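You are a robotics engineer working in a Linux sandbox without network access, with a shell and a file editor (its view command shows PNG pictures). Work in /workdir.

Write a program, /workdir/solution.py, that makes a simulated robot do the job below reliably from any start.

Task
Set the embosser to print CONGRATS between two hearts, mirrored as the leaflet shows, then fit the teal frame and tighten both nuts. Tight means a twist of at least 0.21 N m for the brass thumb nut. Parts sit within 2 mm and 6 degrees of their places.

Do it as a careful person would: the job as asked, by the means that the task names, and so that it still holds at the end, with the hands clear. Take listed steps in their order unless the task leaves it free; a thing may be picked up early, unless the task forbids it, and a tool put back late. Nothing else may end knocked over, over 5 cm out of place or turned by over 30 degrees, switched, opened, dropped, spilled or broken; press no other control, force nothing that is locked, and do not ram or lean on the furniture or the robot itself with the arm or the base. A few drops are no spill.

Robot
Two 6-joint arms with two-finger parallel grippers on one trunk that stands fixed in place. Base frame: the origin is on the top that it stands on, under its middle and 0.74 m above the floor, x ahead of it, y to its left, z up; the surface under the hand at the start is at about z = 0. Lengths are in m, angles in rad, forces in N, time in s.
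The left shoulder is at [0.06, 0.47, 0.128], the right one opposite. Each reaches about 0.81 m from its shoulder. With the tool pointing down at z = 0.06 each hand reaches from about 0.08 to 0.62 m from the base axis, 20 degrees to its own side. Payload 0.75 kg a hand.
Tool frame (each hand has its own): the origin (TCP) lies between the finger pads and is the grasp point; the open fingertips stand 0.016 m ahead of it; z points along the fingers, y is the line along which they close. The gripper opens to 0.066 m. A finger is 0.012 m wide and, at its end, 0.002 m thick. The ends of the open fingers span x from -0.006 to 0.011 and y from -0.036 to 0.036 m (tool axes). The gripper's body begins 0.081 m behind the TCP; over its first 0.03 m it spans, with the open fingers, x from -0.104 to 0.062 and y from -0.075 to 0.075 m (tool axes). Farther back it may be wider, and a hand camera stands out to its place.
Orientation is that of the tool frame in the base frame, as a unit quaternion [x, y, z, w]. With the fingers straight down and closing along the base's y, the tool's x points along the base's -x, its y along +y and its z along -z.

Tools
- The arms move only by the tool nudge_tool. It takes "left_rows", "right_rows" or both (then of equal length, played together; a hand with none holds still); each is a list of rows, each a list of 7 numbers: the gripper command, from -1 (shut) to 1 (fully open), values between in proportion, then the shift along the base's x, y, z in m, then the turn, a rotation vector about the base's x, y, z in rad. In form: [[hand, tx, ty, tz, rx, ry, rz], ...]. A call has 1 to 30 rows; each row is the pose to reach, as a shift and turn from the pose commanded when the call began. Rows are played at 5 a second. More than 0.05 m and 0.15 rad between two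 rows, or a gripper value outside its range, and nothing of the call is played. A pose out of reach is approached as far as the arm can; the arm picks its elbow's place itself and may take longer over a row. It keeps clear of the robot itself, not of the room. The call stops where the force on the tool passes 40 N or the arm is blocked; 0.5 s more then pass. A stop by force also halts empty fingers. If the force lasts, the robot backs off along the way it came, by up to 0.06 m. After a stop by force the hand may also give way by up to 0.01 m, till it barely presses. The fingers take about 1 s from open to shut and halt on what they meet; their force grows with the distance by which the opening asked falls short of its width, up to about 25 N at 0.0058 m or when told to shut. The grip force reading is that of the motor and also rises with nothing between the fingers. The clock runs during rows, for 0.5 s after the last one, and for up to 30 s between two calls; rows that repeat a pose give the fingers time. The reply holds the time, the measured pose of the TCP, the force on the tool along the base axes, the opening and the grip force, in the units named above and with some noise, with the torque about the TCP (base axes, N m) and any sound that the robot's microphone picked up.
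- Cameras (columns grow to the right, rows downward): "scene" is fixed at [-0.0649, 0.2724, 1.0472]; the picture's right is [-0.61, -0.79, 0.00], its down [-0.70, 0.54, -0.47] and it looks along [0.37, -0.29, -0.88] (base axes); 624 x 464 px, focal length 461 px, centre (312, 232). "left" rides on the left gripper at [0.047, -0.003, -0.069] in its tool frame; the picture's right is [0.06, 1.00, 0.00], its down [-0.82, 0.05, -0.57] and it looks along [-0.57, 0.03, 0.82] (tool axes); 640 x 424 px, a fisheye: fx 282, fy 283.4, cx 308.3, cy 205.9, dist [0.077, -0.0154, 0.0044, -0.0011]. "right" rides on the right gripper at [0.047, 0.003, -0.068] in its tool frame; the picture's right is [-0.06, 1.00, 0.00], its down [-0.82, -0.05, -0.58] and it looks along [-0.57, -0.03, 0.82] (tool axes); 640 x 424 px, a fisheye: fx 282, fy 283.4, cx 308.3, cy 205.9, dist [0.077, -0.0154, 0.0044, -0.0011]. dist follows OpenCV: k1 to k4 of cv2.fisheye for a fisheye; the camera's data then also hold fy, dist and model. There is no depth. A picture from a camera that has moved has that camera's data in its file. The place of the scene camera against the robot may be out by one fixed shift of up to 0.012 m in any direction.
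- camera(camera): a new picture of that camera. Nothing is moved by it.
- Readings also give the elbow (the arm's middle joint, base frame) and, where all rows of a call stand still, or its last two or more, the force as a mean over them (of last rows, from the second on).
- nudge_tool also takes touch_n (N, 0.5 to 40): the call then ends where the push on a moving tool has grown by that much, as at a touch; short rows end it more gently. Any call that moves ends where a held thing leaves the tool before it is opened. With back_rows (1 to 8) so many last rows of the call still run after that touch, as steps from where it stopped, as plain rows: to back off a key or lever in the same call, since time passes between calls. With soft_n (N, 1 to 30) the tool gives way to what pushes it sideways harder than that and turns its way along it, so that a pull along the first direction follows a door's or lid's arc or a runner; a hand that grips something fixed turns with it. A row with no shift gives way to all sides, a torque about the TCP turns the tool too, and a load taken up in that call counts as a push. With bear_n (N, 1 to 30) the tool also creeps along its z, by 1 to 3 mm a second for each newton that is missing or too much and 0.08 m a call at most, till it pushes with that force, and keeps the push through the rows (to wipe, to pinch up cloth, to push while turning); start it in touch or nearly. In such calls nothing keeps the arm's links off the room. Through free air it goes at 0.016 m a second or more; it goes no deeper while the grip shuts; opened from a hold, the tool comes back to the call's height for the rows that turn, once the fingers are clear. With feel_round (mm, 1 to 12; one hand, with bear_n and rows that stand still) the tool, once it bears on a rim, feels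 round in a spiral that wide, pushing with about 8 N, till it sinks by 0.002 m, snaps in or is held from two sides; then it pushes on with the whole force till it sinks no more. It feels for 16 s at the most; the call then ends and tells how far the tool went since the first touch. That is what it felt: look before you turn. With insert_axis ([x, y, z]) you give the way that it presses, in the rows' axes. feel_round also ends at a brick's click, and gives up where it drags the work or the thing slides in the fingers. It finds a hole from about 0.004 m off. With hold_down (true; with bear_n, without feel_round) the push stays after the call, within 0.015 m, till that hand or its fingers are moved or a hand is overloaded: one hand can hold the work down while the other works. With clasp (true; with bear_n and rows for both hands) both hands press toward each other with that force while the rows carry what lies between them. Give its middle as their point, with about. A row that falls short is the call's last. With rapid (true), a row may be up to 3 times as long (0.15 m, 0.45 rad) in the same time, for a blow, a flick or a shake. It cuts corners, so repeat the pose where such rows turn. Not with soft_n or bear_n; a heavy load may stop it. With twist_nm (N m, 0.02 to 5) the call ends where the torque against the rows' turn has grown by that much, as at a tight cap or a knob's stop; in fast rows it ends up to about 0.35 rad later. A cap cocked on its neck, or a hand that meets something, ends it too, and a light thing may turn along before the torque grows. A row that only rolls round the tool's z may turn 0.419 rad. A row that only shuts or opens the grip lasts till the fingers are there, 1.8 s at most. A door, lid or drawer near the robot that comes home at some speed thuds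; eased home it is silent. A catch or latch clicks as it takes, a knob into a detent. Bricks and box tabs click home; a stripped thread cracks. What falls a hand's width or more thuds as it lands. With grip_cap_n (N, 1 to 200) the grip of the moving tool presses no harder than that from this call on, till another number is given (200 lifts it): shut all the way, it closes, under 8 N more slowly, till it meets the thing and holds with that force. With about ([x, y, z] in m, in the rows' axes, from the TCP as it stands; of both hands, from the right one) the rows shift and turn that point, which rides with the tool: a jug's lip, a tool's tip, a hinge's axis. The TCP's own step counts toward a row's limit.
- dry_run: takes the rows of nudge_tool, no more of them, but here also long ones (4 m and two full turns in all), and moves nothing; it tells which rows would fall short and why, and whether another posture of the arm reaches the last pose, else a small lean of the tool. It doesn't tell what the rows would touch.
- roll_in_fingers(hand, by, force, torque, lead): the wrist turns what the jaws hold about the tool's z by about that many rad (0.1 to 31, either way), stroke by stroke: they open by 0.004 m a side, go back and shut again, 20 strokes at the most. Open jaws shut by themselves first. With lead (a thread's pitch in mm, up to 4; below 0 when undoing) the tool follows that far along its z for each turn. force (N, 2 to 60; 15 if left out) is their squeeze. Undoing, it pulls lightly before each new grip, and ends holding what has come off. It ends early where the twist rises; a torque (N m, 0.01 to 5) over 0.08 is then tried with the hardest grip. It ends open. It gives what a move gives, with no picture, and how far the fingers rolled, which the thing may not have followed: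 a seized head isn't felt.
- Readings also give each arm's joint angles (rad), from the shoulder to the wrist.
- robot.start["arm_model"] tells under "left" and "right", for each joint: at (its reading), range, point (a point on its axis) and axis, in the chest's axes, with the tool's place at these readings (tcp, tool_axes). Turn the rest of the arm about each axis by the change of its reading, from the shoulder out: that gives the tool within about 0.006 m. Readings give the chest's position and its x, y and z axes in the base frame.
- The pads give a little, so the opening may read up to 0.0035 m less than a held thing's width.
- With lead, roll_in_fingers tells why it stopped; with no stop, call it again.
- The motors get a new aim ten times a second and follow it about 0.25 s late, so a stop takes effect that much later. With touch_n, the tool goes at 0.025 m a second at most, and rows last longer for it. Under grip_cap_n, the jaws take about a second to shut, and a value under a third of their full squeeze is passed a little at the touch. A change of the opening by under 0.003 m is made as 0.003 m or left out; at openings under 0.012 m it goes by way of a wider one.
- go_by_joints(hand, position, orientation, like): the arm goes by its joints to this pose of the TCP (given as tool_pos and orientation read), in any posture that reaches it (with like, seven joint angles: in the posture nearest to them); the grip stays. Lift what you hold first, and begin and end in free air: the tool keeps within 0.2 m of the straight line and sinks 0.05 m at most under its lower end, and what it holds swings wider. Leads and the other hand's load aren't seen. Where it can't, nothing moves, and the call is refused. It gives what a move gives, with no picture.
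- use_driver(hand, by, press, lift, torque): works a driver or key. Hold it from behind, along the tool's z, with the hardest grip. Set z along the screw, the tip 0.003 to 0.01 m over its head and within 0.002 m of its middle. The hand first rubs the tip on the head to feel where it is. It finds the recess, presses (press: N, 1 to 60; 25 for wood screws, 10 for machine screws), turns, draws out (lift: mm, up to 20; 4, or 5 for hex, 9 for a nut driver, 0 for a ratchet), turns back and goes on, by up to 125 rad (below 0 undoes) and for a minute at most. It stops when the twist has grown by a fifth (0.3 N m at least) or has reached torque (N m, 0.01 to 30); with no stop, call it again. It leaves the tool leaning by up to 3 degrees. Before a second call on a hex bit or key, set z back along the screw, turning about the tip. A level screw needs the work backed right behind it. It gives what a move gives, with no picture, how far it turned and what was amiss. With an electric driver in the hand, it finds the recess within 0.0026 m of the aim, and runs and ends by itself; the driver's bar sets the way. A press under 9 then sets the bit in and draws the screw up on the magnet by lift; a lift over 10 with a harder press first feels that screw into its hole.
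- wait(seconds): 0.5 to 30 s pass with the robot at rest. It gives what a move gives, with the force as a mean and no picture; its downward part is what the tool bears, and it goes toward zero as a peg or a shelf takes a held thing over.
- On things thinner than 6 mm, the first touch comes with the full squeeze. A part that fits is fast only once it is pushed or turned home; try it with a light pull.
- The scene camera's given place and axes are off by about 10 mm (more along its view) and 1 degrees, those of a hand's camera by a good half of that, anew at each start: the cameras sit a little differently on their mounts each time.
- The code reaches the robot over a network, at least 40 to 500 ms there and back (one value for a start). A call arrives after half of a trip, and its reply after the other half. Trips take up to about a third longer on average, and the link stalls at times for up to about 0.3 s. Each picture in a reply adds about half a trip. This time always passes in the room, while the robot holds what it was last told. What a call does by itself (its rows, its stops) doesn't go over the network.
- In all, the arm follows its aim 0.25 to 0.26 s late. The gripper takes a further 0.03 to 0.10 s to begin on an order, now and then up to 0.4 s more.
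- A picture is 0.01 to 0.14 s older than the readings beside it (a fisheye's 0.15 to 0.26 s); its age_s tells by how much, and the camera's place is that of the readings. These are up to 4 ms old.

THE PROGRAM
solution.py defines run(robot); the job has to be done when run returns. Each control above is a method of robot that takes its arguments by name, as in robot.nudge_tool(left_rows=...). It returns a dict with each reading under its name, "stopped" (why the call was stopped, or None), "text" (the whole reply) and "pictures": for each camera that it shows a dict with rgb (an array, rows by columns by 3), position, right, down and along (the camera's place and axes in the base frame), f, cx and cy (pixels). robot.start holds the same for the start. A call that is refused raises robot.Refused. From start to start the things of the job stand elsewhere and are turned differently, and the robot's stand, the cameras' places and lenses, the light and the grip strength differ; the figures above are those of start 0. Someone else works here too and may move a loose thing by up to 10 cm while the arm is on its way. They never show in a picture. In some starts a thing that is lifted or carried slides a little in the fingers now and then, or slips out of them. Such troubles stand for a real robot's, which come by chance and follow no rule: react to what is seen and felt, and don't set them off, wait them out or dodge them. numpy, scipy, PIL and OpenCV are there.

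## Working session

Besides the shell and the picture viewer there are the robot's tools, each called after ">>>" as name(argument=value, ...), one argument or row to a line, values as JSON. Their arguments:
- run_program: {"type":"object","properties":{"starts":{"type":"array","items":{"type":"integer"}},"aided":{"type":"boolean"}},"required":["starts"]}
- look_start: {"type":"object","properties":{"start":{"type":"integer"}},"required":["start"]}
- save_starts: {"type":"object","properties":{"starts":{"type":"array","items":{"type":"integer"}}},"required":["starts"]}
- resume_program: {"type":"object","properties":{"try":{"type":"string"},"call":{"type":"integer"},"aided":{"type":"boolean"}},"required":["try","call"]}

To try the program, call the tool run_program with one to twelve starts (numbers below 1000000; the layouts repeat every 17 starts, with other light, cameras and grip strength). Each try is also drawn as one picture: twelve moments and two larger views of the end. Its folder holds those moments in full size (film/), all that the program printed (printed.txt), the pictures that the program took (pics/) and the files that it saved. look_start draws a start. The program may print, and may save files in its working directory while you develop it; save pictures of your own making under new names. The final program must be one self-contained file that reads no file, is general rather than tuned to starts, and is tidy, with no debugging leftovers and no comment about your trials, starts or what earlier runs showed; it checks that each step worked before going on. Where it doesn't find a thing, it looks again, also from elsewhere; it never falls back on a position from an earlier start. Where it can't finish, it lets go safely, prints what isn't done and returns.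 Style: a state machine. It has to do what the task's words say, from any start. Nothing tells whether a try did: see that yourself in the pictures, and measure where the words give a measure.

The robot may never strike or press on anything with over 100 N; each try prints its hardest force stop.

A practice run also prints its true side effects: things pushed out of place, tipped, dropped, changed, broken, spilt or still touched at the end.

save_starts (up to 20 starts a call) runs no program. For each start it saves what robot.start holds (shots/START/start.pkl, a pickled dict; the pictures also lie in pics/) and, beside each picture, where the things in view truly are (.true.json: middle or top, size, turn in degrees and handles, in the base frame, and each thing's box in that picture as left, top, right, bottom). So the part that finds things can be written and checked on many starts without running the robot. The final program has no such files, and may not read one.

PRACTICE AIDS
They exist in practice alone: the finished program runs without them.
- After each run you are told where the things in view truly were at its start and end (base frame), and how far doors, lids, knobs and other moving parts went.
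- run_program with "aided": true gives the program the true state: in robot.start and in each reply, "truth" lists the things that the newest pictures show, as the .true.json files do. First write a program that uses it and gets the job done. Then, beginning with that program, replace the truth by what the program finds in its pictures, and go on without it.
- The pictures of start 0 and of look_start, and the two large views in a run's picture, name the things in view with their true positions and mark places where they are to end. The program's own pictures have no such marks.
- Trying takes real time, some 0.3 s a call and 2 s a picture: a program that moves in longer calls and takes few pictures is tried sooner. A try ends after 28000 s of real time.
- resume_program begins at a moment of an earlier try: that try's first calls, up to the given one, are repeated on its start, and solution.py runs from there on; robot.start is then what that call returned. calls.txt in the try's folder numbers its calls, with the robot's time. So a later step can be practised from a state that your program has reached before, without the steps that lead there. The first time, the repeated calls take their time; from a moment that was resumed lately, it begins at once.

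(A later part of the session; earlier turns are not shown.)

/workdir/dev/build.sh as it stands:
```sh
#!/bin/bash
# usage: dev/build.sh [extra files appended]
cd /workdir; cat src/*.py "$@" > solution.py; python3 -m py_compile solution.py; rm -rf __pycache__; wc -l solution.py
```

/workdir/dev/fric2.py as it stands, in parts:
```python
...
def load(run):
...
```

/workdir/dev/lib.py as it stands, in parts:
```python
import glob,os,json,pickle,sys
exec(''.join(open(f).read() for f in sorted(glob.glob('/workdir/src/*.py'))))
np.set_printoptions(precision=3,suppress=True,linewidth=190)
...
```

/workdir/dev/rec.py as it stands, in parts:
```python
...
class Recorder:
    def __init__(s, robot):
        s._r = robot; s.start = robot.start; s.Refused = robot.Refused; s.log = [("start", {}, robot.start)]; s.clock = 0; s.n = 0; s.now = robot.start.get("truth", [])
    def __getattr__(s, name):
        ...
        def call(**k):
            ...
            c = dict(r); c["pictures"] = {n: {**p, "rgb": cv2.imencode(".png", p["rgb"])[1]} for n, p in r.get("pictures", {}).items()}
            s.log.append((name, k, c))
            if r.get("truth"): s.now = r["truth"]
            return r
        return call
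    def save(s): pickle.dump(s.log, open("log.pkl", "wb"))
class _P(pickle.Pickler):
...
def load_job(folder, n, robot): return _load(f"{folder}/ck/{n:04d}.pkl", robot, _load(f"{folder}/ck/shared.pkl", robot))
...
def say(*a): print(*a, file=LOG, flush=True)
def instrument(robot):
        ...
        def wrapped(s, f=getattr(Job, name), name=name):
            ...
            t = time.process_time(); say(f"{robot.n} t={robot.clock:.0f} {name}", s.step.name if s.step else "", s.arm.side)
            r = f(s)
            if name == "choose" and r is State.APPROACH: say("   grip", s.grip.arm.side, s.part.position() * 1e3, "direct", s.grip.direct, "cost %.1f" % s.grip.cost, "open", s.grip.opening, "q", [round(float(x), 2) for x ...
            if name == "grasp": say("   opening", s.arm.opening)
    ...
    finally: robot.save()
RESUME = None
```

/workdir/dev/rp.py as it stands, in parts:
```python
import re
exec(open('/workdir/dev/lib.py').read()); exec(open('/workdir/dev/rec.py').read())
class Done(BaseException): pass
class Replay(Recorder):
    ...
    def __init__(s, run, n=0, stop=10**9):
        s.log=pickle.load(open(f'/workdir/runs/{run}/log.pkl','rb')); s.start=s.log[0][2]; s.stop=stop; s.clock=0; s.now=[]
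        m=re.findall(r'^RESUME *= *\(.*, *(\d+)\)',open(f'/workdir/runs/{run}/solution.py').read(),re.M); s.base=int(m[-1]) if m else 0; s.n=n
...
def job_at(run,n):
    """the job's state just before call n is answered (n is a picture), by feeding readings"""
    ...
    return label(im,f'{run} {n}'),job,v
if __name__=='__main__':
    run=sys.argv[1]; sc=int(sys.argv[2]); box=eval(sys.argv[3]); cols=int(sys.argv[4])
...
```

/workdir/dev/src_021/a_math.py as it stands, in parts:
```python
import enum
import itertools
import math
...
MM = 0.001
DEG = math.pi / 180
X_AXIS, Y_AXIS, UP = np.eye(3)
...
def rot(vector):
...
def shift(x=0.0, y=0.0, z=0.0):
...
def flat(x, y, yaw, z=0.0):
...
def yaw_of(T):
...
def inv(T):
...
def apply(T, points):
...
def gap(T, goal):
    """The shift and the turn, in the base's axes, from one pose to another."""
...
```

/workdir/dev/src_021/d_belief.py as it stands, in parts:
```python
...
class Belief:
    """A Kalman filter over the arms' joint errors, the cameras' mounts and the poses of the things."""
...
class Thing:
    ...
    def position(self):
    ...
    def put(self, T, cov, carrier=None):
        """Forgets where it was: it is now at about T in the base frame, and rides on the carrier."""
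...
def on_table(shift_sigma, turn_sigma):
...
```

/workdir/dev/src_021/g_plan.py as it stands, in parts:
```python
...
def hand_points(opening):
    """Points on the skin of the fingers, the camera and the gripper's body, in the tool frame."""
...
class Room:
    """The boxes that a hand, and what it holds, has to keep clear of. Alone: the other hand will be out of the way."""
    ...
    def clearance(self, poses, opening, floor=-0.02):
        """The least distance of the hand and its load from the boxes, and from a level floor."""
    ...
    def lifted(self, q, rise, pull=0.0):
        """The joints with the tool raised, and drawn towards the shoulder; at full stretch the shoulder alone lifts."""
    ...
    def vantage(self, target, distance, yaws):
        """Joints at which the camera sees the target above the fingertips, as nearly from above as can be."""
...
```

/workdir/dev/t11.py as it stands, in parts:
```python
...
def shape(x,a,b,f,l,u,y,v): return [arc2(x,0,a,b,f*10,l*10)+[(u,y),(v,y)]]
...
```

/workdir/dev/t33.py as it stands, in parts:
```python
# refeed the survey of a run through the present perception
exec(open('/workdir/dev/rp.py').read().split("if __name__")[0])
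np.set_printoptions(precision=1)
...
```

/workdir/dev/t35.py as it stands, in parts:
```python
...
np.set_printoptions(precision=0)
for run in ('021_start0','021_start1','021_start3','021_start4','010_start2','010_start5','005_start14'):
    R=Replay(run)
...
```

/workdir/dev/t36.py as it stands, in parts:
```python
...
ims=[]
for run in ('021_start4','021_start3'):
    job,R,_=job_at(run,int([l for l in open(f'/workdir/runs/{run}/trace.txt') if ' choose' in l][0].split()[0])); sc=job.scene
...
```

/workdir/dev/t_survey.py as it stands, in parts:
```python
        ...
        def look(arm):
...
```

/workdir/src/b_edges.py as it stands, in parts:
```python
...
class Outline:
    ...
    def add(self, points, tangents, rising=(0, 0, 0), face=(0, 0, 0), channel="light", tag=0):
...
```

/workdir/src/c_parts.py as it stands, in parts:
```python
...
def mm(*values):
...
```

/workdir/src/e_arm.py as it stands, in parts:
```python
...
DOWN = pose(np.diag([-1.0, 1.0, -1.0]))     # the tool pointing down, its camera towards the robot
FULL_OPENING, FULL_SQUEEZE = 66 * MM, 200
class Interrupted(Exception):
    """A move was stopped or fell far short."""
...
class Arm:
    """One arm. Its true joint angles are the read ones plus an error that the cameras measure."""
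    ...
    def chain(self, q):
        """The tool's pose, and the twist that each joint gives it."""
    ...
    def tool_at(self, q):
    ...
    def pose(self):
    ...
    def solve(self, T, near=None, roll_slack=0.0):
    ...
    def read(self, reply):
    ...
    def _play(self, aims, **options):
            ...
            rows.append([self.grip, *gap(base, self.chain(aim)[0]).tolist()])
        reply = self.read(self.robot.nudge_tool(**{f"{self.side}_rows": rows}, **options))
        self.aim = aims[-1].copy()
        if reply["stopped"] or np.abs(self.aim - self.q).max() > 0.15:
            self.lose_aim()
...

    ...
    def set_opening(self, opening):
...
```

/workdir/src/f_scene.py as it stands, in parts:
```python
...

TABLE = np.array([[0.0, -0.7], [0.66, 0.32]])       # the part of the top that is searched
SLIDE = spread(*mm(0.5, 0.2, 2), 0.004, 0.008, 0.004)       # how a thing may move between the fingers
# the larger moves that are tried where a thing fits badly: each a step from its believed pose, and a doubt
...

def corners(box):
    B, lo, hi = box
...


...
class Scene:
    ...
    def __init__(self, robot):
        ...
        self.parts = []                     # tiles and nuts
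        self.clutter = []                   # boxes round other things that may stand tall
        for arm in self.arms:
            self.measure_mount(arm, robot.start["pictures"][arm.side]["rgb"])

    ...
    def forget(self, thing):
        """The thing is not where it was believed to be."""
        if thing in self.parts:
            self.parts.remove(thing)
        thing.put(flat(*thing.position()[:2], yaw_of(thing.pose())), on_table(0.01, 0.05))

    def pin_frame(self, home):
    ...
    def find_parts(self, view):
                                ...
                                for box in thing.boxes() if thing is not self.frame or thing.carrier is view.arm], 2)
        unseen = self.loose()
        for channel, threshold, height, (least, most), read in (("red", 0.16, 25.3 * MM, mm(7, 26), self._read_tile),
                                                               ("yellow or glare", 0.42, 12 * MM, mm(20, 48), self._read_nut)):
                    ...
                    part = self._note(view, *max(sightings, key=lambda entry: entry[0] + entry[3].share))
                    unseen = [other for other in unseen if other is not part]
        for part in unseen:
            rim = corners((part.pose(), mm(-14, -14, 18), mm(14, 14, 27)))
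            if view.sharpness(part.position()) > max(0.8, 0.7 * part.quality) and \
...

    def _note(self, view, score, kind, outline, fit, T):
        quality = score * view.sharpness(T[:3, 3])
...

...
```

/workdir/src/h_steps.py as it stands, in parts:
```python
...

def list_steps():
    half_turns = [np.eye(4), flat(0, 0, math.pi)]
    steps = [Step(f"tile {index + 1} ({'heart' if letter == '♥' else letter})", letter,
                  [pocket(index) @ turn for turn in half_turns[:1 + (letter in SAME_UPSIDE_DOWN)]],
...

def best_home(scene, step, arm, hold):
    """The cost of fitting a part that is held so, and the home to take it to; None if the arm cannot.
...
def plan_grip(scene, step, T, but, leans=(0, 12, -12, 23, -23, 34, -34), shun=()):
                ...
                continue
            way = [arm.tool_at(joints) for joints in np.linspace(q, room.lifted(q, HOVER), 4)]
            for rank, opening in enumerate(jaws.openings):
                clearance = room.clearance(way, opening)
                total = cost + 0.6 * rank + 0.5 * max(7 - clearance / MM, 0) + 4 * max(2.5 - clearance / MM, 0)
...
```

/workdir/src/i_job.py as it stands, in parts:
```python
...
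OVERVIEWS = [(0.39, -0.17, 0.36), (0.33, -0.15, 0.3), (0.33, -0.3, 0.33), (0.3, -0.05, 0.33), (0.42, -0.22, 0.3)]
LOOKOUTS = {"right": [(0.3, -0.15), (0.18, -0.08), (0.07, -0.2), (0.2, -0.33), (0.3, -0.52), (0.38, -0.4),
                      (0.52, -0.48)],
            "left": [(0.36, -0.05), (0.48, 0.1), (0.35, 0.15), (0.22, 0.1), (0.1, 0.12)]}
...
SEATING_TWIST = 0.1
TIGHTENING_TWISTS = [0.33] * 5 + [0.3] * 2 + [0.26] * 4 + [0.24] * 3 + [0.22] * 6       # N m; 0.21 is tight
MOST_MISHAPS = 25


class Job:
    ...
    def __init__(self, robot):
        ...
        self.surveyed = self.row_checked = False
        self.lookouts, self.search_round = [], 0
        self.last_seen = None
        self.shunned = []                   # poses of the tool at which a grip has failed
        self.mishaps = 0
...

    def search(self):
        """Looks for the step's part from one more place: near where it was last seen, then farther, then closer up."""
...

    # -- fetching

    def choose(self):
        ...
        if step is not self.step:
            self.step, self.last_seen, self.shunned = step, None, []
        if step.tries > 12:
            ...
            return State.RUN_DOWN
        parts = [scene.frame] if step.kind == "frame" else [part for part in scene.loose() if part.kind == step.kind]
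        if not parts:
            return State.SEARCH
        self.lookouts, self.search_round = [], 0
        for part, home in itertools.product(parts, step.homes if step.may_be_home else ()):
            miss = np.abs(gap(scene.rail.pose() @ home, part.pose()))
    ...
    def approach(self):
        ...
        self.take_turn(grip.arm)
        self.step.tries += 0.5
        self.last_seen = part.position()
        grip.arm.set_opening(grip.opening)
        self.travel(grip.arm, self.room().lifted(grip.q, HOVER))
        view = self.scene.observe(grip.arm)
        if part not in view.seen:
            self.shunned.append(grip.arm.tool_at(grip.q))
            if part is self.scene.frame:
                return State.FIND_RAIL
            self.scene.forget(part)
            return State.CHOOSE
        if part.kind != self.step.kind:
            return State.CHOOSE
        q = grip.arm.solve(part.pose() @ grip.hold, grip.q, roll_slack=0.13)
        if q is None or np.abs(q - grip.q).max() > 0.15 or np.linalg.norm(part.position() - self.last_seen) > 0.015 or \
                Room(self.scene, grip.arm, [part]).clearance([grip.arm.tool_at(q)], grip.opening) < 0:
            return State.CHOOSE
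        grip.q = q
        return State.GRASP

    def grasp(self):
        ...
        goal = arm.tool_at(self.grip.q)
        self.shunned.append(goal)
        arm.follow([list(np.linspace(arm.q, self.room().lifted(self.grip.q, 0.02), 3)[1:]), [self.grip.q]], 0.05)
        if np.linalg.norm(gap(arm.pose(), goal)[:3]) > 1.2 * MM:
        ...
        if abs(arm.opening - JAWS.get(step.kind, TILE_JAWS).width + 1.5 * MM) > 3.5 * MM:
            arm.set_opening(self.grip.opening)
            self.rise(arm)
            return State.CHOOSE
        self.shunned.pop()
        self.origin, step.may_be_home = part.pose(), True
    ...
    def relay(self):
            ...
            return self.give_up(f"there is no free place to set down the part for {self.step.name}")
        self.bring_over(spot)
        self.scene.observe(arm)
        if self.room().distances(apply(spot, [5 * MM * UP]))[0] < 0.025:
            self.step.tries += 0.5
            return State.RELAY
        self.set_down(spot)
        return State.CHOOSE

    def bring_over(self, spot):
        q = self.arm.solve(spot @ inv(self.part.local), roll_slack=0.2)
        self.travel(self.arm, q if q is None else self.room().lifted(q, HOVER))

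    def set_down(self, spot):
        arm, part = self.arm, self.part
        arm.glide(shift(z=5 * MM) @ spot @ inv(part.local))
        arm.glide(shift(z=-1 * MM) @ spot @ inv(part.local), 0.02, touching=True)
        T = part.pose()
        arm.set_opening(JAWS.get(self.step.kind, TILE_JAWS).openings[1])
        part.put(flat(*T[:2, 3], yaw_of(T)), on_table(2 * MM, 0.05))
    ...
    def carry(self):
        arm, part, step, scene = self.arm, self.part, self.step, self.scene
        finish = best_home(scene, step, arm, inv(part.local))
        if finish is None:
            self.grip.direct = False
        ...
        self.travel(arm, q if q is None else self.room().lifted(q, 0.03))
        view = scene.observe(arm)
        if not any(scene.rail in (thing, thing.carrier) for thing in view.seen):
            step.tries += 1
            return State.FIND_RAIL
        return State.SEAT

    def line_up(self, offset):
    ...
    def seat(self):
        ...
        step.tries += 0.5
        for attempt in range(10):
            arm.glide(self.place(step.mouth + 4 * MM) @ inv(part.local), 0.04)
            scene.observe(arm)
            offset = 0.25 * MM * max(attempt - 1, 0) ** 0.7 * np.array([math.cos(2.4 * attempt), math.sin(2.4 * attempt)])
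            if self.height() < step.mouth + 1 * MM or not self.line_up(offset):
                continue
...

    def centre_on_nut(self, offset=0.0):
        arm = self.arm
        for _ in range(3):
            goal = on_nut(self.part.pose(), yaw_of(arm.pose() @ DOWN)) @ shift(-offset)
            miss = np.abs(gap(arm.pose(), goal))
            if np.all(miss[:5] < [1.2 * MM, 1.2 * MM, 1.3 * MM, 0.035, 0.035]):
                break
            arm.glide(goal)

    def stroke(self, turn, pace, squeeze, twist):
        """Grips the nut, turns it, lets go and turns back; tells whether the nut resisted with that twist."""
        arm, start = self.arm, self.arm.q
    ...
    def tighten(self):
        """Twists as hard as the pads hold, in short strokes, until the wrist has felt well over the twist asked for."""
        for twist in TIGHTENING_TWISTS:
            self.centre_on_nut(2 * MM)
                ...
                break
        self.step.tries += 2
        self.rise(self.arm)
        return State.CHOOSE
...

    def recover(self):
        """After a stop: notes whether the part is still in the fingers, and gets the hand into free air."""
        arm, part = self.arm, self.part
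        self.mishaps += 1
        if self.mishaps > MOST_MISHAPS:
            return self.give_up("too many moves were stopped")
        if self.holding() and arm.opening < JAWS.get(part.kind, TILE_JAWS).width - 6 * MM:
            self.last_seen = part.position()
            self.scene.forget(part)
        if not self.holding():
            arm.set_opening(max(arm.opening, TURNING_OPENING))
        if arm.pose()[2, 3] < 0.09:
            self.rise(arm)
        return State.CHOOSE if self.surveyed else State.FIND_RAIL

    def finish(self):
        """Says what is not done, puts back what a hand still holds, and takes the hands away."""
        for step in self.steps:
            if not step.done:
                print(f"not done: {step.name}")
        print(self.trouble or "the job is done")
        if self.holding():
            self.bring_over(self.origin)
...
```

View /workdir/dev/a.png

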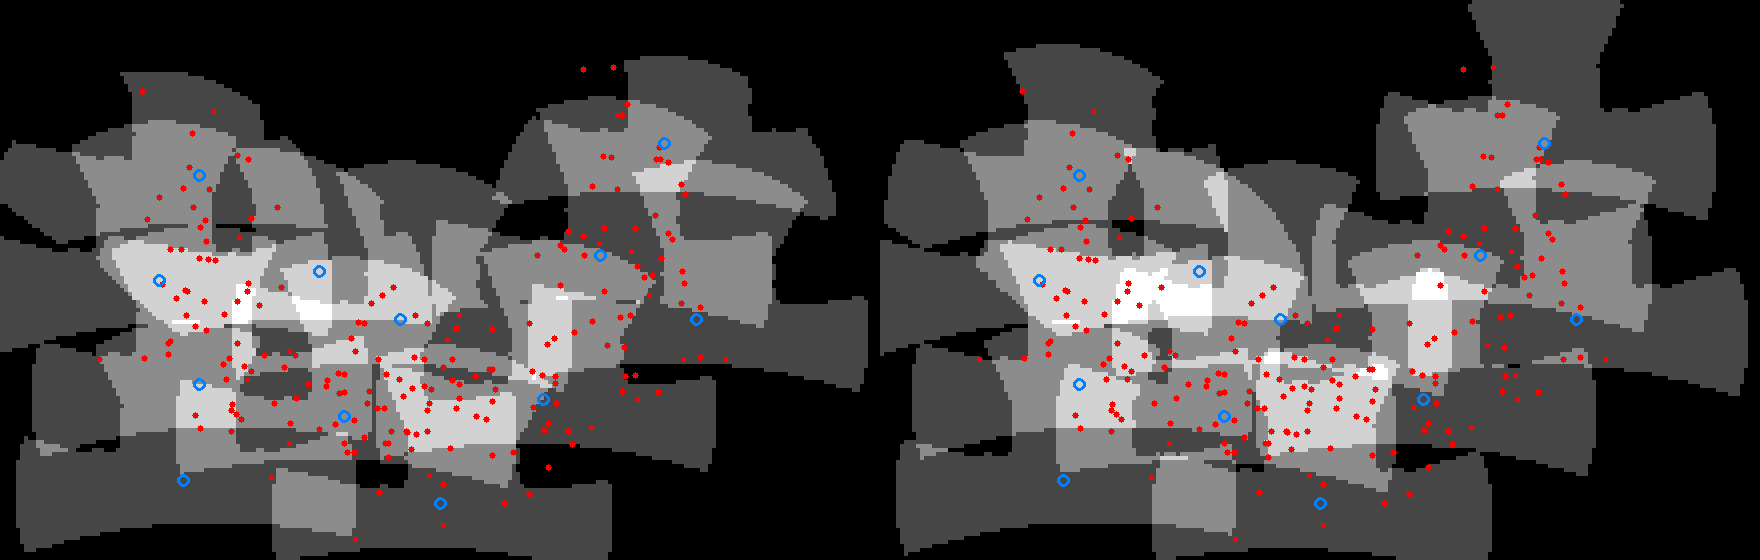

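```bash
cd /workdir; cat > dev/ed.py <<'E'
def sub(f,a,b,n=1):
    s=open(f).read(); assert s.count(a)>=1,(f,a); assert n!=1 or s.count(a)==1,(f,a,s.count(a)); open(f,'w').write(s.replace(a,b))
def between(f,a,z,b):
    s=open(f).read(); assert s.count(a)==1,(f,a,s.count(a)); i=s.index(a); j=s.index(z,i); open(f,'w').write(s[:i]+b+s[j:])
A,B,C,D,E_,F,G,H,I=['/workdir/src/'+x for x in 'a_math.py b_edges.py c_parts.py d_belief.py e_arm.py f_scene.py g_plan.py h_steps.py i_job.py'.split()]
E
python3 - <<'E'
exec(open('/workdir/dev/ed.py').read())
sub(A,'import enum\n','import collections\nimport enum\n')
sub(F,'''TABLE = np.array([[0.0, -0.7], [0.66, 0.32]])       # the part of the top that is searched
''','''TABLE = np.array([[0.0, -0.7], [0.68, 0.32]])       # the part of the top that is searched
CELLS = np.stack(np.meshgrid(*[np.arange(*ends, 0.02) for ends in TABLE.T], [0.02], indexing="ij"), -1)[:, :, 0]
''')
sub(F,'''        self.clutter = []                   # boxes round other things that may stand tall
''','''        self.clutter = []                   # boxes round other things that may stand tall
        self.unseen = np.ones(CELLS.shape[:2])      # for each cell of the table: how likely it hides a part
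''')
sub(F,'''        """The thing is not where it was believed to be."""
        if thing in self.parts:
            self.parts.remove(thing)
        thing.put(flat(*thing.position()[:2], yaw_of(thing.pose())), on_table(0.01, 0.05))
''','''        """The thing is not where it was believed to be, but it will not be far."""
        if thing in self.parts:
            self.parts.remove(thing)
        thing.put(flat(*thing.position()[:2], yaw_of(thing.pose())), on_table(0.01, 0.05))
        self.unseen += 10 * closeness(thing.position(), 0.07)

    def likeliest_hiding_place(self):
        """The middle of the stretch of table that most needs a look."""
        score = cv2.GaussianBlur(self.unseen, (0, 0), 2.2, borderType=cv2.BORDER_CONSTANT)
        target = CELLS.reshape(-1, 3)[score.argmax()]
        self.unseen *= 1 - 0.6 * closeness(target, 0.05)
        return target
''')
sub(F,'''def corners(box):''','''def closeness(point, radius):
    return np.exp(-0.5 * np.sum((CELLS - point)[..., :2] ** 2, -1) / radius ** 2)


def corners(box):''')
sub(F,'''        unseen = self.loose()
''','''        missed = self.loose()
''')
sub(F,'unseen = [other for other in unseen if other is not part]','missed = [other for other in missed if other is not part]')
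between(F,'        for part in unseen:\n','    def _note','''        for part in missed:
            box = part.pose(), mm(-14, -14, 18), mm(14, 14, 27)
            if view.sharpness(part.position()) > max(0.8, 0.7 * part.quality) and \\
                    self._in_plain_sight(view, corners(box), part).all():
                patch = view.silhouette([corners(box)], 0)
                if part.kind != "nut" or np.sum(view.photo.channels["yellow"][patch] > 0.42) < 20:
                    self.forget(part)
        cells = CELLS.reshape(-1, 3)
        shown = np.all([self._in_plain_sight(view, cells + offset) for offset in
                        mm((17, 0, 8), (-17, 0, 8), (0, 17, 8), (0, -17, 8))], 0) & (view.sharpness(cells) > 0.7)
        self.unseen *= np.where(shown, 0.15, 1).reshape(self.unseen.shape)

''')

sub(I,'''LOOKOUTS = {"right": [(0.3, -0.15), (0.18, -0.08), (0.07, -0.2), (0.2, -0.33), (0.3, -0.52), (0.38, -0.4),
                      (0.52, -0.48)],''','''LOOKOUTS = {"right": [(0.3, -0.15), (0.18, -0.08), (0.07, -0.18), (0.11, -0.29), (0.22, -0.34), (0.3, -0.52),
                      (0.38, -0.4), (0.52, -0.48), (0.55, -0.39)],''')
sub(I,'''TIGHTENING_TWISTS = [0.33] * 5 + [0.3] * 2 + [0.26] * 4 + [0.24] * 3 + [0.22] * 6       # N m; 0.21 is tight
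MOST_MISHAPS = 25
''','''HARDEST_TWIST, HARD_STROKES = 0.4, 7
PROVING_TWISTS = [0.28] * 2 + [0.26] * 3 + [0.24] * 4 + [0.22] * 6      # N m; 0.21 is tight
MOST_MISHAPS, MOST_LOOKS = 25, 50
''')
sub(I,'''        self.lookouts, self.search_round = [], 0
        self.last_seen = None
''','''        self.looks = 0                      # taken in the present search
''')
between(I,'    def search(self):','    # -- fetching','''    def missing(self):
        """The kinds of the parts that are still to be fitted, and are not known to stand anywhere."""
        wanted = collections.Counter(step.kind for step in self.steps if not step.part and step.kind != "frame")
        return list(wanted - collections.Counter(part.kind for part in self.scene.loose()))

    def search(self):
        """Looks for missing parts from one more place; in time, from closer up and from other sides."""
        self.looks += 1
        if self.looks > MOST_LOOKS:
            return self.give_up("not found: " + ", ".join(map(name_of, self.missing())))
        target = self.scene.likeliest_hiding_place()
        distance = 0.2 if self.looks < 20 else 0.16
        yaws = np.roll([0, -1.2, 1.2], self.looks // 6)
        for arm in (self.left, self.right) if target[1] > 0.03 else (self.right, self.left):
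            if Room(self.scene, arm, alone=True).vantage(target * (1, 1, 0), distance, yaws) is not None:
                self.take_turn(arm)
                self.look_from_afar(arm, target, distance, yaws)
                break
        return State.CHOOSE

''')
sub(I,'self.step, self.last_seen, self.shunned = step, None, []','self.step, self.shunned = step, []')
sub(I,'''        parts = [scene.frame] if step.kind == "frame" else [part for part in scene.loose() if part.kind == step.kind]
        if not parts:
            return State.SEARCH
        self.lookouts, self.search_round = [], 0
''','''        if self.missing():
            return State.SEARCH
        self.looks = 0
        parts = [scene.frame] if step.kind == "frame" else [part for part in scene.loose() if part.kind == step.kind]
''')
sub(I,'''        self.last_seen = part.position()
        grip.arm.set_opening(grip.opening)''','''        expected = part.position()
        grip.arm.set_opening(grip.opening)''')
sub(I,'''            self.scene.forget(part)
            return State.CHOOSE
        if part.kind''','''            if part in self.scene.parts:
                self.scene.forget(part)
            return State.CHOOSE
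        if part.kind''')
sub(I,'part.position() - self.last_seen) > 0.015','part.position() - expected) > 0.015')
sub(I,'''            arm.set_opening(self.grip.opening)
            self.rise(arm)
            return State.CHOOSE
''','''            raise Interrupted(f"the fingers did not close on the part for {step.name}")
''')
sub(I,'''        self.bring_over(spot)
        self.scene.observe(arm)
''','''        self.bring_over(spot, 2 * HOVER)
        self.scene.observe(arm)
''')
sub(I,'''        self.set_down(spot)
        return State.CHOOSE

    def bring_over(self, spot):
        q = self.arm.solve(spot @ inv(self.part.local), roll_slack=0.2)
        self.travel(self.arm, q if q is None else self.room().lifted(q, HOVER))
''','''        self.set_down(spot)
        return State.CHOOSE

    def bring_over(self, spot, height=HOVER):
        q = self.arm.solve(spot @ inv(self.part.local), roll_slack=0.2)
        self.travel(self.arm, q if q is None else self.room().lifted(q, height))
''')
sub(I,'''        arm.glide(shift(z=5 * MM) @ spot @ inv(part.local))
''','''        arm.glide(shift(z=5 * MM) @ spot @ inv(part.local))
        if part.position()[2] > spot[2, 3] + 12 * MM:
            raise Interrupted("something is in the way")
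''')
sub(I,'''            arm.glide(self.place(step.mouth + 4 * MM) @ inv(part.local), 0.04)
            scene.observe(arm)
''','''            arm.glide(self.place(step.mouth + 4 * MM) @ inv(part.local), 0.04)
            if not self.sees_rail():
                return State.FIND_RAIL
''')
sub(I,'''        view = scene.observe(arm)
        if not any(scene.rail in (thing, thing.carrier) for thing in view.seen):
            step.tries += 1
            return State.FIND_RAIL
        return State.SEAT
''','''        step.tries += 0.5
        return State.SEAT if self.sees_rail() else State.FIND_RAIL

    def sees_rail(self):
        return any(self.scene.rail in (thing, thing.carrier) for thing in self.scene.observe(self.arm).seen)
''')
sub(I,'''        arm, part, step, scene = self.arm, self.part, self.step, self.scene
        step.tries += 0.5
        for attempt''','''        arm, part, step, scene = self.arm, self.part, self.step, self.scene
        for attempt in''')
sub(I,'for attempt in in','for attempt in')
sub(I,'''        self.last_seen = part.position()
        self.scene.forget(part)
        step.part''','''        self.scene.forget(part)
        step.part''')
between(I,'    def centre_on_nut','    def stroke','''    def centre_on_nut(self, offset=0.0):
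        """Brings the fingers round the nut; tells whether they are well placed."""
        arm = self.arm
        for attempt in range(5):
            goal = on_nut(self.part.pose(), yaw_of(arm.pose() @ DOWN)) @ shift(-offset)
            miss = np.max(np.abs(gap(arm.pose(), goal))[:5] / [1.2 * MM, 1.2 * MM, 1.3 * MM, 0.035, 0.035])
            if miss < 1 + 0.15 * attempt or attempt == 4:
                return miss < 2
            arm.glide(goal)

''')
between(I,'        for twist in TIGHTENING_TWISTS:','        self.step.tries += 2\n        self.rise','''        for count, twist in enumerate([HARDEST_TWIST] * HARD_STROKES + PROVING_TWISTS):
            centred = self.centre_on_nut(2 * MM)
            resisted = self.stroke(0.6, 0.03, FULL_SQUEEZE, twist)
            if resisted and centred and count >= HARD_STROKES and self.height() < 2 * MM:
                print(f"{self.step.name} holds a twist of {twist} N m")
                self.step.done = True
                break
''')
between(I,'    def recover(self):','    def finish','''    def recover(self):
        """After a stop: notes whether the part is still in the fingers, gets the hand into free air, and looks."""
        arm, part = self.arm, self.part
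        self.mishaps += 1
        if self.mishaps > MOST_MISHAPS:
            return self.give_up("too many moves were stopped")
        if self.holding():
            arm.set_opening(0)
            if arm.opening < JAWS.get(part.kind, TILE_JAWS).width - 6 * MM:
                self.scene.forget(part)
        if not self.holding():
            arm.set_opening(max(arm.opening, self.grip.opening if self.grip else FULL_OPENING))
        if arm.pose()[2, 3] < 0.09:
            self.rise(arm)
        if not self.surveyed:
            return State.FIND_RAIL
        if self.step:
            self.step.tries += 0.5
        self.scene.observe(arm)
        return State.CHOOSE

''')
sub(H,'''        return np.linalg.norm(off[:2, 3]) < 2 * MM and heights.max() < raised + 1.5 * MM and \\
            (self.kind == "nut" or abs(yaw_of(off)) < 6 * DEG)
''','''        if self.kind == "nut":
            return np.linalg.norm(off[:2, 3]) < 2.5 * MM and heights.max() < 1.25 * raised + 2 * MM
        return np.linalg.norm(off[:2, 3]) < 2 * MM and heights.max() < 1.5 * MM and abs(yaw_of(off)) < 6 * DEG
''')
sub(H,'''def list_steps():''','''def name_of(kind):
    return "heart" if kind == "♥" else kind


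def list_steps():''')
sub(H,'''({'heart' if letter == '♥' else letter})''','''({name_of(letter)})''')

R='/workdir/dev/rec.py'
sub(R,'''s.log = [("start", {}, robot.start)]; s.clock''','''s.file = open("log.pkl", "wb"); s.note("start", {}, robot.start); s.t0 = time.time(); s.clock''')
sub(R,'''            s.log.append((name, k, c))
''','''            s.note(name, k, c)
            if time.time() - s.t0 > LIMIT * 60: raise TimeoutError("dev time limit")
''')
sub(R,'''    def save(s): pickle.dump(s.log, open("log.pkl", "wb"))''','''    def note(s, *e): pickle.dump(e, s.file); s.file.flush()
    def save(s): s.file.close()''')
sub(R,'RESUME = None','RESUME = None; LIMIT = 75; cv2.setNumThreads(1)')
sub(R,'''            r = f(s)
''','''            try: r = f(s)
            except Interrupted as e: say("   STOP", str(e)[:100]); raise
''')
sub('/workdir/dev/rp.py',"s.log=pickle.load(open(f'/workdir/runs/{run}/log.pkl','rb'));","s.log=read_log(run);")
sub('/workdir/dev/rp.py',"class Done(","""def read_log(run):
    f=open(f'/workdir/runs/{run}/log.pkl','rb'); out=[]
    while True:
        try: e=pickle.load(f)
        except Exception: return out
        if isinstance(e,list): return e
        out.append(e)
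class Done(""")
E
grep -n "last_seen\|lookouts" src/*.py; python3 dev/t33.py 021_start4
cat > dev/x6.py <<'E'
def experiment(job):
    arm=job.right; robot=job.robot; base=arm.chain(arm.aim)[0]; out=[]
    for az in (1.2,0.3):
      for z in (0.027,):
        for lean in (0,23,-23):
          for yaw in range(0,360,45):
            lo=None
            for r in (.19,.17,.155,.14,.125,.11):
                way=np.array([math.cos(az),math.sin(az),0]); T=pose(None,arm.shoulder*(1,1,0)+r*way+z*UP)@flat(0,0,az+yaw*DEG)@pose(rot(Y_AXIS*lean*DEG))@DOWN
                q=arm.solve(T,roll_slack=.2)
                if q is None: lo=(r,'ik'); break
                rows=[[1,*gap(base,arm.chain(qq)[0]).tolist()] for qq in np.linspace(arm.q,Room(job.scene,arm).lifted(q,.05),3)[1:]]+[[1,*gap(base,arm.chain(q)[0]).tolist()]]
                t=robot.dry_run(right_rows=rows)['text']
                out.append((az,lean,yaw,r,q,t))
                if 'body' in t: lo=(r,'body',round(Room(job.scene,arm).clearance([T],.038)*1e3)); break
            print(az,lean,yaw,lo,end=' | ')
          print()
      break
    print(out[0][-1][-400:]); print([o[-1][-400:] for o in out if 'body' in o[-1]][:1]); pickle.dump(out,open('dry.pkl','wb'))
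E
dev/build.sh dev/rec.py dev/x6.py
```

```text
021_start4 False rail [ 302.7 -112.5    0. ] -90.2 [([0.306, -0.111, 0.021], -90.0)] err [ 0.5  0.4  1.1 -0.9 -1.5 -0.9] [-1.4 -0.3  0.1  3.7  1.1 -0.9] TnRS♥EANPC♥nG
021_start4 True rail [ 302.6 -112.4    0. ] -90.2 [([0.306, -0.111, 0.021], -90.0)] err [ 0.5  0.4  1.1 -0.9 -1.5 -0.9] [-1.4 -0.3  0.1  3.7  1.1 -0.9] TnRS♥EANPC♥nG
2115 solution.py
```

>>> run_program(
  starts=[0],
  aided=true,
)

```text
start 0: the program ran to its end; ended at 26 s after 80 calls; force stops 0; side effects: none; picture: runs/022_start0/film.png
truly, at the start (base frame, m): embosser rail middle [0.312, -0.127, 0.021], turned -89.0 degrees; heart tile middle [0.224, -0.059, 0.013], turned 88.0 degrees; letter c tile middle [0.252, 0.169, 0.013], turned -141.0 degrees; letter o tile middle [0.213, -0.189, 0.013], turned -85.0 degrees; letter n tile middle [0.226, 0.067, 0.013], turned 113.0 degrees; letter g tile middle [0.25, 0.225, 0.013], turned -159.0 degrees; letter r tile middle [0.17, -0.336, 0.013], turned -38.0 degrees; letter a tile middle [0.094, -0.205, 0.013], turned -20.0 degrees; letter t tile middle [0.166, -0.389, 0.013], turned -26.0 degrees; letter s tile middle [0.145, -0.136, 0.013], turned -135.0 degrees; heart tile middle [0.103, 0.011, 0.013], turned -133.0 degrees; clamp frame middle [0.4, -0.142, 0.005], turned -88.0 degrees; brass thumb nut middle [0.292, 0.106, 0.009], turned -1.0 degrees; brass thumb nut middle [0.277, -0.343, 0.009], turned -9.0 degrees; paper crimper leaflet middle [0.539, 0.475, 0.133], turned -90.0 degrees; hand wheel middle [0.403, 0.475, 0.014], turned 90.0 degrees
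truly, at the end (base frame, m): embosser rail middle [0.312, -0.127, 0.021], turned -89.0 degrees; heart tile middle [0.224, -0.059, 0.013], turned 88.0 degrees; letter c tile middle [0.252, 0.169, 0.013], turned -141.0 degrees; letter o tile middle [0.213, -0.189, 0.013], turned -85.0 degrees; letter n tile middle [0.226, 0.067, 0.013], turned 113.0 degrees; letter g tile middle [0.25, 0.225, 0.013], turned -159.0 degrees; letter r tile middle [0.17, -0.336, 0.013], turned -38.0 degrees; letter a tile middle [0.094, -0.205, 0.013], turned -20.0 degrees; letter t tile middle [0.166, -0.389, 0.013], turned -26.0 degrees; letter s tile middle [0.145, -0.136, 0.013], turned -135.0 degrees; heart tile middle [0.103, 0.011, 0.013], turned -133.0 degrees; clamp frame middle [0.4, -0.142, 0.005], turned -88.0 degrees; brass thumb nut middle [0.292, 0.106, 0.009], turned -1.0 degrees; brass thumb nut middle [0.277, -0.343, 0.009], turned -9.0 degrees; paper crimper leaflet middle [0.539, 0.475, 0.133], turned -90.0 degrees; hand wheel middle [0.403, 0.475, 0.014], turned 90.0 degrees
1.2 0 0 (0.125, 'body', 7) | 1.2 0 45 (0.155, 'body', 19) | 1.2 0 90 (0.155, 'body', 24) | 1.2 0 135 None | 1.2 0 180 (0.14, 'body', -12) | 1.2 0 225 (0.155, 'body', 19) | 1.2 0 270 (0.155, 'body', 24) | 1.2 0 315 (0.17, 'body', 31) | 
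1.2 23 0 (0.125, 'body', 14) | 1.2 23 45 (0.14, 'body', 12) | 1.2 23 90 (0.17, 'body', 32) | 1.2 23 135 (0.125, 'body', -30) | 1.2 23 180 (0.19, 'body', 0) | 1.2 23 225 (0.19, 'body', 25) | 1.2 23 270 (0.155, 'body', 23) | 1.2 23 315 (0.14, 'body', 11) | 
1.2 -23 0 (0.19, 'body', 24) | 1.2 -23 45 (0.17, 'body', 13) | 1.2 -23 90 (0.155, 'body', 23) | 1.2 -23 135 (0.11, 'body', -10) | 1.2 -23 180 (0.11, 'body', -3) | 1.2 -23 225 (0.14, 'body', 13) | 1.2 -23 270 (0.17, 'body', 28) | 1.2 -23 315 (0.17, 'body', 12) | 
every row is in reach
["right hand would fall short: row 3 (row 3: the arm would meet the robot's body; short by 0.032 m and 0.0 rad; no clear posture reaches the last pose from here; it does with the tool turned by [-0.244, 0.087, 0.0] rad about the base axes)"]
errors [array([0., 0., 0., 0., 0., 0.]), array([0., 0., 0., 0., 0., 0.])] clock 0
```

```bash
cd /workdir; python3 - <<'E'
exec(open('/workdir/dev/rp.py').read().split("if __name__")[0])
seen=set()
for run in ('021_start4','021_start0','021_start1','021_start3','010_start2','010_start5'):
    R=Replay(run)
    for n,(nm,k,r) in enumerate(R.log):
        if nm=='nudge_tool':
            for l in r['text'].split('\n'):
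                if re.match(r'(clock|left_|right_|chest|right joints|left joints)',l): continue
                key=re.sub(r'[-\d.]+','#',l)
                if key not in seen: seen.add(key); print(run,n,l[:330],[x for x in r if not re.match(r'(clock|left_|right_|chest|truth|text|pictures|stopped)',x)])
E
```

```text
021_start4 150 right hand out of reach, approached as far as the arm can: row 5 (row 5: the arm would meet the robot's body; short by 0.005 m and 0.0 rad) ['right hand out of reach, approached as far as the arm can', "right joints allow a turn about the tool's z of"]
021_start0 518 stopped in row 7 (right hand): the torque grew by the amount asked; the commanded pose is now the measured one ["right joints allow a turn about the tool's z of"]
021_start0 672 stopped in row 20 (left hand): the torque grew by the amount asked; the commanded pose is now the measured one ["left joints allow a turn about the tool's z of"]
021_start1 331 stops so far: 1, the hardest at 40 N ["right joints allow a turn about the tool's z of", 'stops so far']
021_start1 331 stopped in row 5 (right hand): the force on the tool passed its limit at 40 N (the readings are from after the stop); the commanded pose is now the measured one ["right joints allow a turn about the tool's z of", 'stops so far']
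010_start2 348 stopped in row 8 (right hand): the held thing left the tool; the commanded pose is now the measured one ["right joints allow a turn about the tool's z of"]
```

```bash
cd /workdir; python3 - <<'E'
exec(open('/workdir/dev/rp.py').read().split("if __name__")[0])
R=Replay('022_start0'); arm=Arm(R,'right',Belief()); out=pickle.load(open('runs/022_start0/dry.pkl','rb'))
box=np.array(list(itertools.product(np.linspace(-104,62,9),np.linspace(-75,75,7),(-81,-111))))*MM
for name,pts in (('mine',hand_points(.038)),):
    rows=[]
    for az,lean,yaw,r,q,t in out:
        P=apply(arm.chain(q)[0],pts)-arm.shoulder*(1,1,0); P=P[P[:,2]<.16]; rad=np.hypot(P[:,0],P[:,1]); i=rad.argmin()
        rows.append((round(rad[i]*1e3),'X' if 'body' in t else '.',lean,yaw,round(P[i,2]*1e3)))
    print(name,' '.join(f"{a}{b}({l},{y},z{z})" for a,b,l,y,z in sorted(rows) if a<100))
E
```

```text
mine 17X(23,135,z119) 32.(23,135,z119) 37X(0,180,z108) 43.(0,135,z142) 45X(-23,135,z142) 47.(23,135,z119) 47X(-23,180,z144) 50X(23,180,z91) 51.(0,180,z108) 55.(0,135,z142) 59.(-23,135,z142) 60.(-23,180,z144) 62.(23,135,z119) 62X(-23,45,z119) 62X(-23,315,z119) 63X(0,0,z142) 64.(0,135,z108) 65.(0,180,z108) 73.(-23,135,z142) 73X(-23,225,z142) 75.(-23,180,z144) 75.(0,135,z142) 75X(0,225,z142) 78.(0,0,z142) 80X(-23,90,z115) 80X(0,90,z142) 80X(0,270,z142) 80X(23,270,z115) 82.(-23,45,z119) 82.(-23,315,z119) 82.(23,135,z119) 82X(0,45,z142) 82X(23,225,z119) 84.(0,180,z108) 87.(-23,135,z142) 87.(-23,225,z142) 87.(0,135,z142) 87.(0,225,z142) 88X(-23,0,z109) 89.(-23,180,z144) 91X(23,0,z102) 93.(0,0,z142) 95.(-23,90,z115) 95.(0,90,z142) 95.(0,270,z142) 95.(23,270,z115) 95X(-23,270,z115) 95X(23,90,z115) 96.(0,45,z142) 96X(0,315,z142) 98X(23,45,z126) 98X(23,315,z126)
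```

```bash
cd /workdir; python3 - <<'E'
exec(open('/workdir/dev/ed.py').read())
sub(E_,'''        if reply["stopped"] or np.abs(self.aim - self.q).max() > 0.15:''','''        if reply["stopped"] or "out of reach" in reply["text"] or np.abs(self.aim - self.q).max() > 0.15:''')
sub(H,'''            way = [arm.tool_at(joints) for joints in np.linspace(q, room.lifted(q, HOVER), 4)]
''','''            way = [arm.tool_at(joints) for joints in np.linspace(q, room.lifted(q, HOVER), 4)]
            cost += crowding(arm, way[0])
''')
sub(H,'''def best_home(''','''def crowding(arm, T):
    """A cost for a hand so near its own shoulder that the robot may not let it get there."""
    points = apply(T, hand_points(FULL_OPENING)) - arm.shoulder
    return 50 * max(0.095 - np.hypot(*points[points[:, 2] < 0.03, :2].T).min(), 0)


def best_home(''')
sub(I,'''        expected = part.position()
''','''        self.shunned.append(grip.arm.tool_at(grip.q))
        expected = part.position()
''')
sub(I,'''        if part not in view.seen:
            self.shunned.append(grip.arm.tool_at(grip.q))
''','''        if part not in view.seen:
''')
sub(I,'''        self.shunned.append(goal)
''','')
sub(I,'''        if part.kind != self.step.kind:
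            return State.CHOOSE
        q = grip.arm.solve(part.pose() @ grip.hold, grip.q, roll_slack=0.13)
        if q is None or np.abs(q - grip.q).max() > 0.15 or np.linalg.norm(part.position() - expected) > 0.015 or \\
                Room(self.scene, grip.arm, [part]).clearance([grip.arm.tool_at(q)], grip.opening) < 0:
            return State.CHOOSE
''','''        q = grip.arm.solve(part.pose() @ grip.hold, grip.q, roll_slack=0.13)
        if part.kind != self.step.kind or np.linalg.norm(part.position() - expected) > 0.015 or q is None or \\
                np.abs(q - grip.q).max() > 0.15 or \\
                Room(self.scene, grip.arm, [part]).clearance([grip.arm.tool_at(q)], grip.opening) < 0:
            self.shunned.pop()
            return State.CHOOSE
''')
E
dev/build.sh dev/rec.py; cat > dev/dry.py <<'E'
# smoke test: replay a log through the present program as far as the calls agree
exec(open('/workdir/dev/rp.py').read().split("if __name__")[0])
R=Replay(sys.argv[1],stop=int(sys.argv[2])); job=Job(R)
try: job.run()
except (Done,AssertionError) as e: print('stopped',R.n,job.state,repr(e))
E
python3 dev/dry.py 021_start0 60; python3 - <<'E'
exec(open('/workdir/dev/rp.py').read().split("if __name__")[0])
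job,R,arm=job_at('021_start4',28) if 0 else (load_job('/workdir/runs/021_start4',28,Replay('021_start4')),None,None)
sc=job.scene; sc.unseen=np.ones(CELLS.shape[:2]); job.looks=0
print(job.missing(),job.choose(),sc.likeliest_hiding_place())
sc.forget(sc.parts[0]); print(sc.likeliest_hiding_place(),sc.likeliest_hiding_place())
print(vars(plan_grip(sc,job.steps[0],flat(.16,-.39,.3),[])))
E
```

```text
2102 solution.py
SURVEY: the right arm fell short
stopped 11 State.RECOVER AssertionError((11, 'camera', 'nudge_tool'))
['O', 'nut'] State.SEARCH [ 0.2 -0.5  0. ]
[ 0.2 -0.3  0. ] [ 0.2 -0.3  0. ]
{'arm': <__main__.Arm object at 0x7fd75d7e52b0>, 'q': array([ 0.7, -0.5,  2.8,  0. ,  0.9,  0.4]), 'hold': array([[-1.,  0.,  0.,  0.],
       [ 0.,  1.,  0.,  0.],
       [ 0.,  0., -1.,  0.],
       [ 0.,  0.,  0.,  1.]]), 'opening': np.float64(0.038), 'direct': True, 'cost': np.float64(3.293607429542282)}
```

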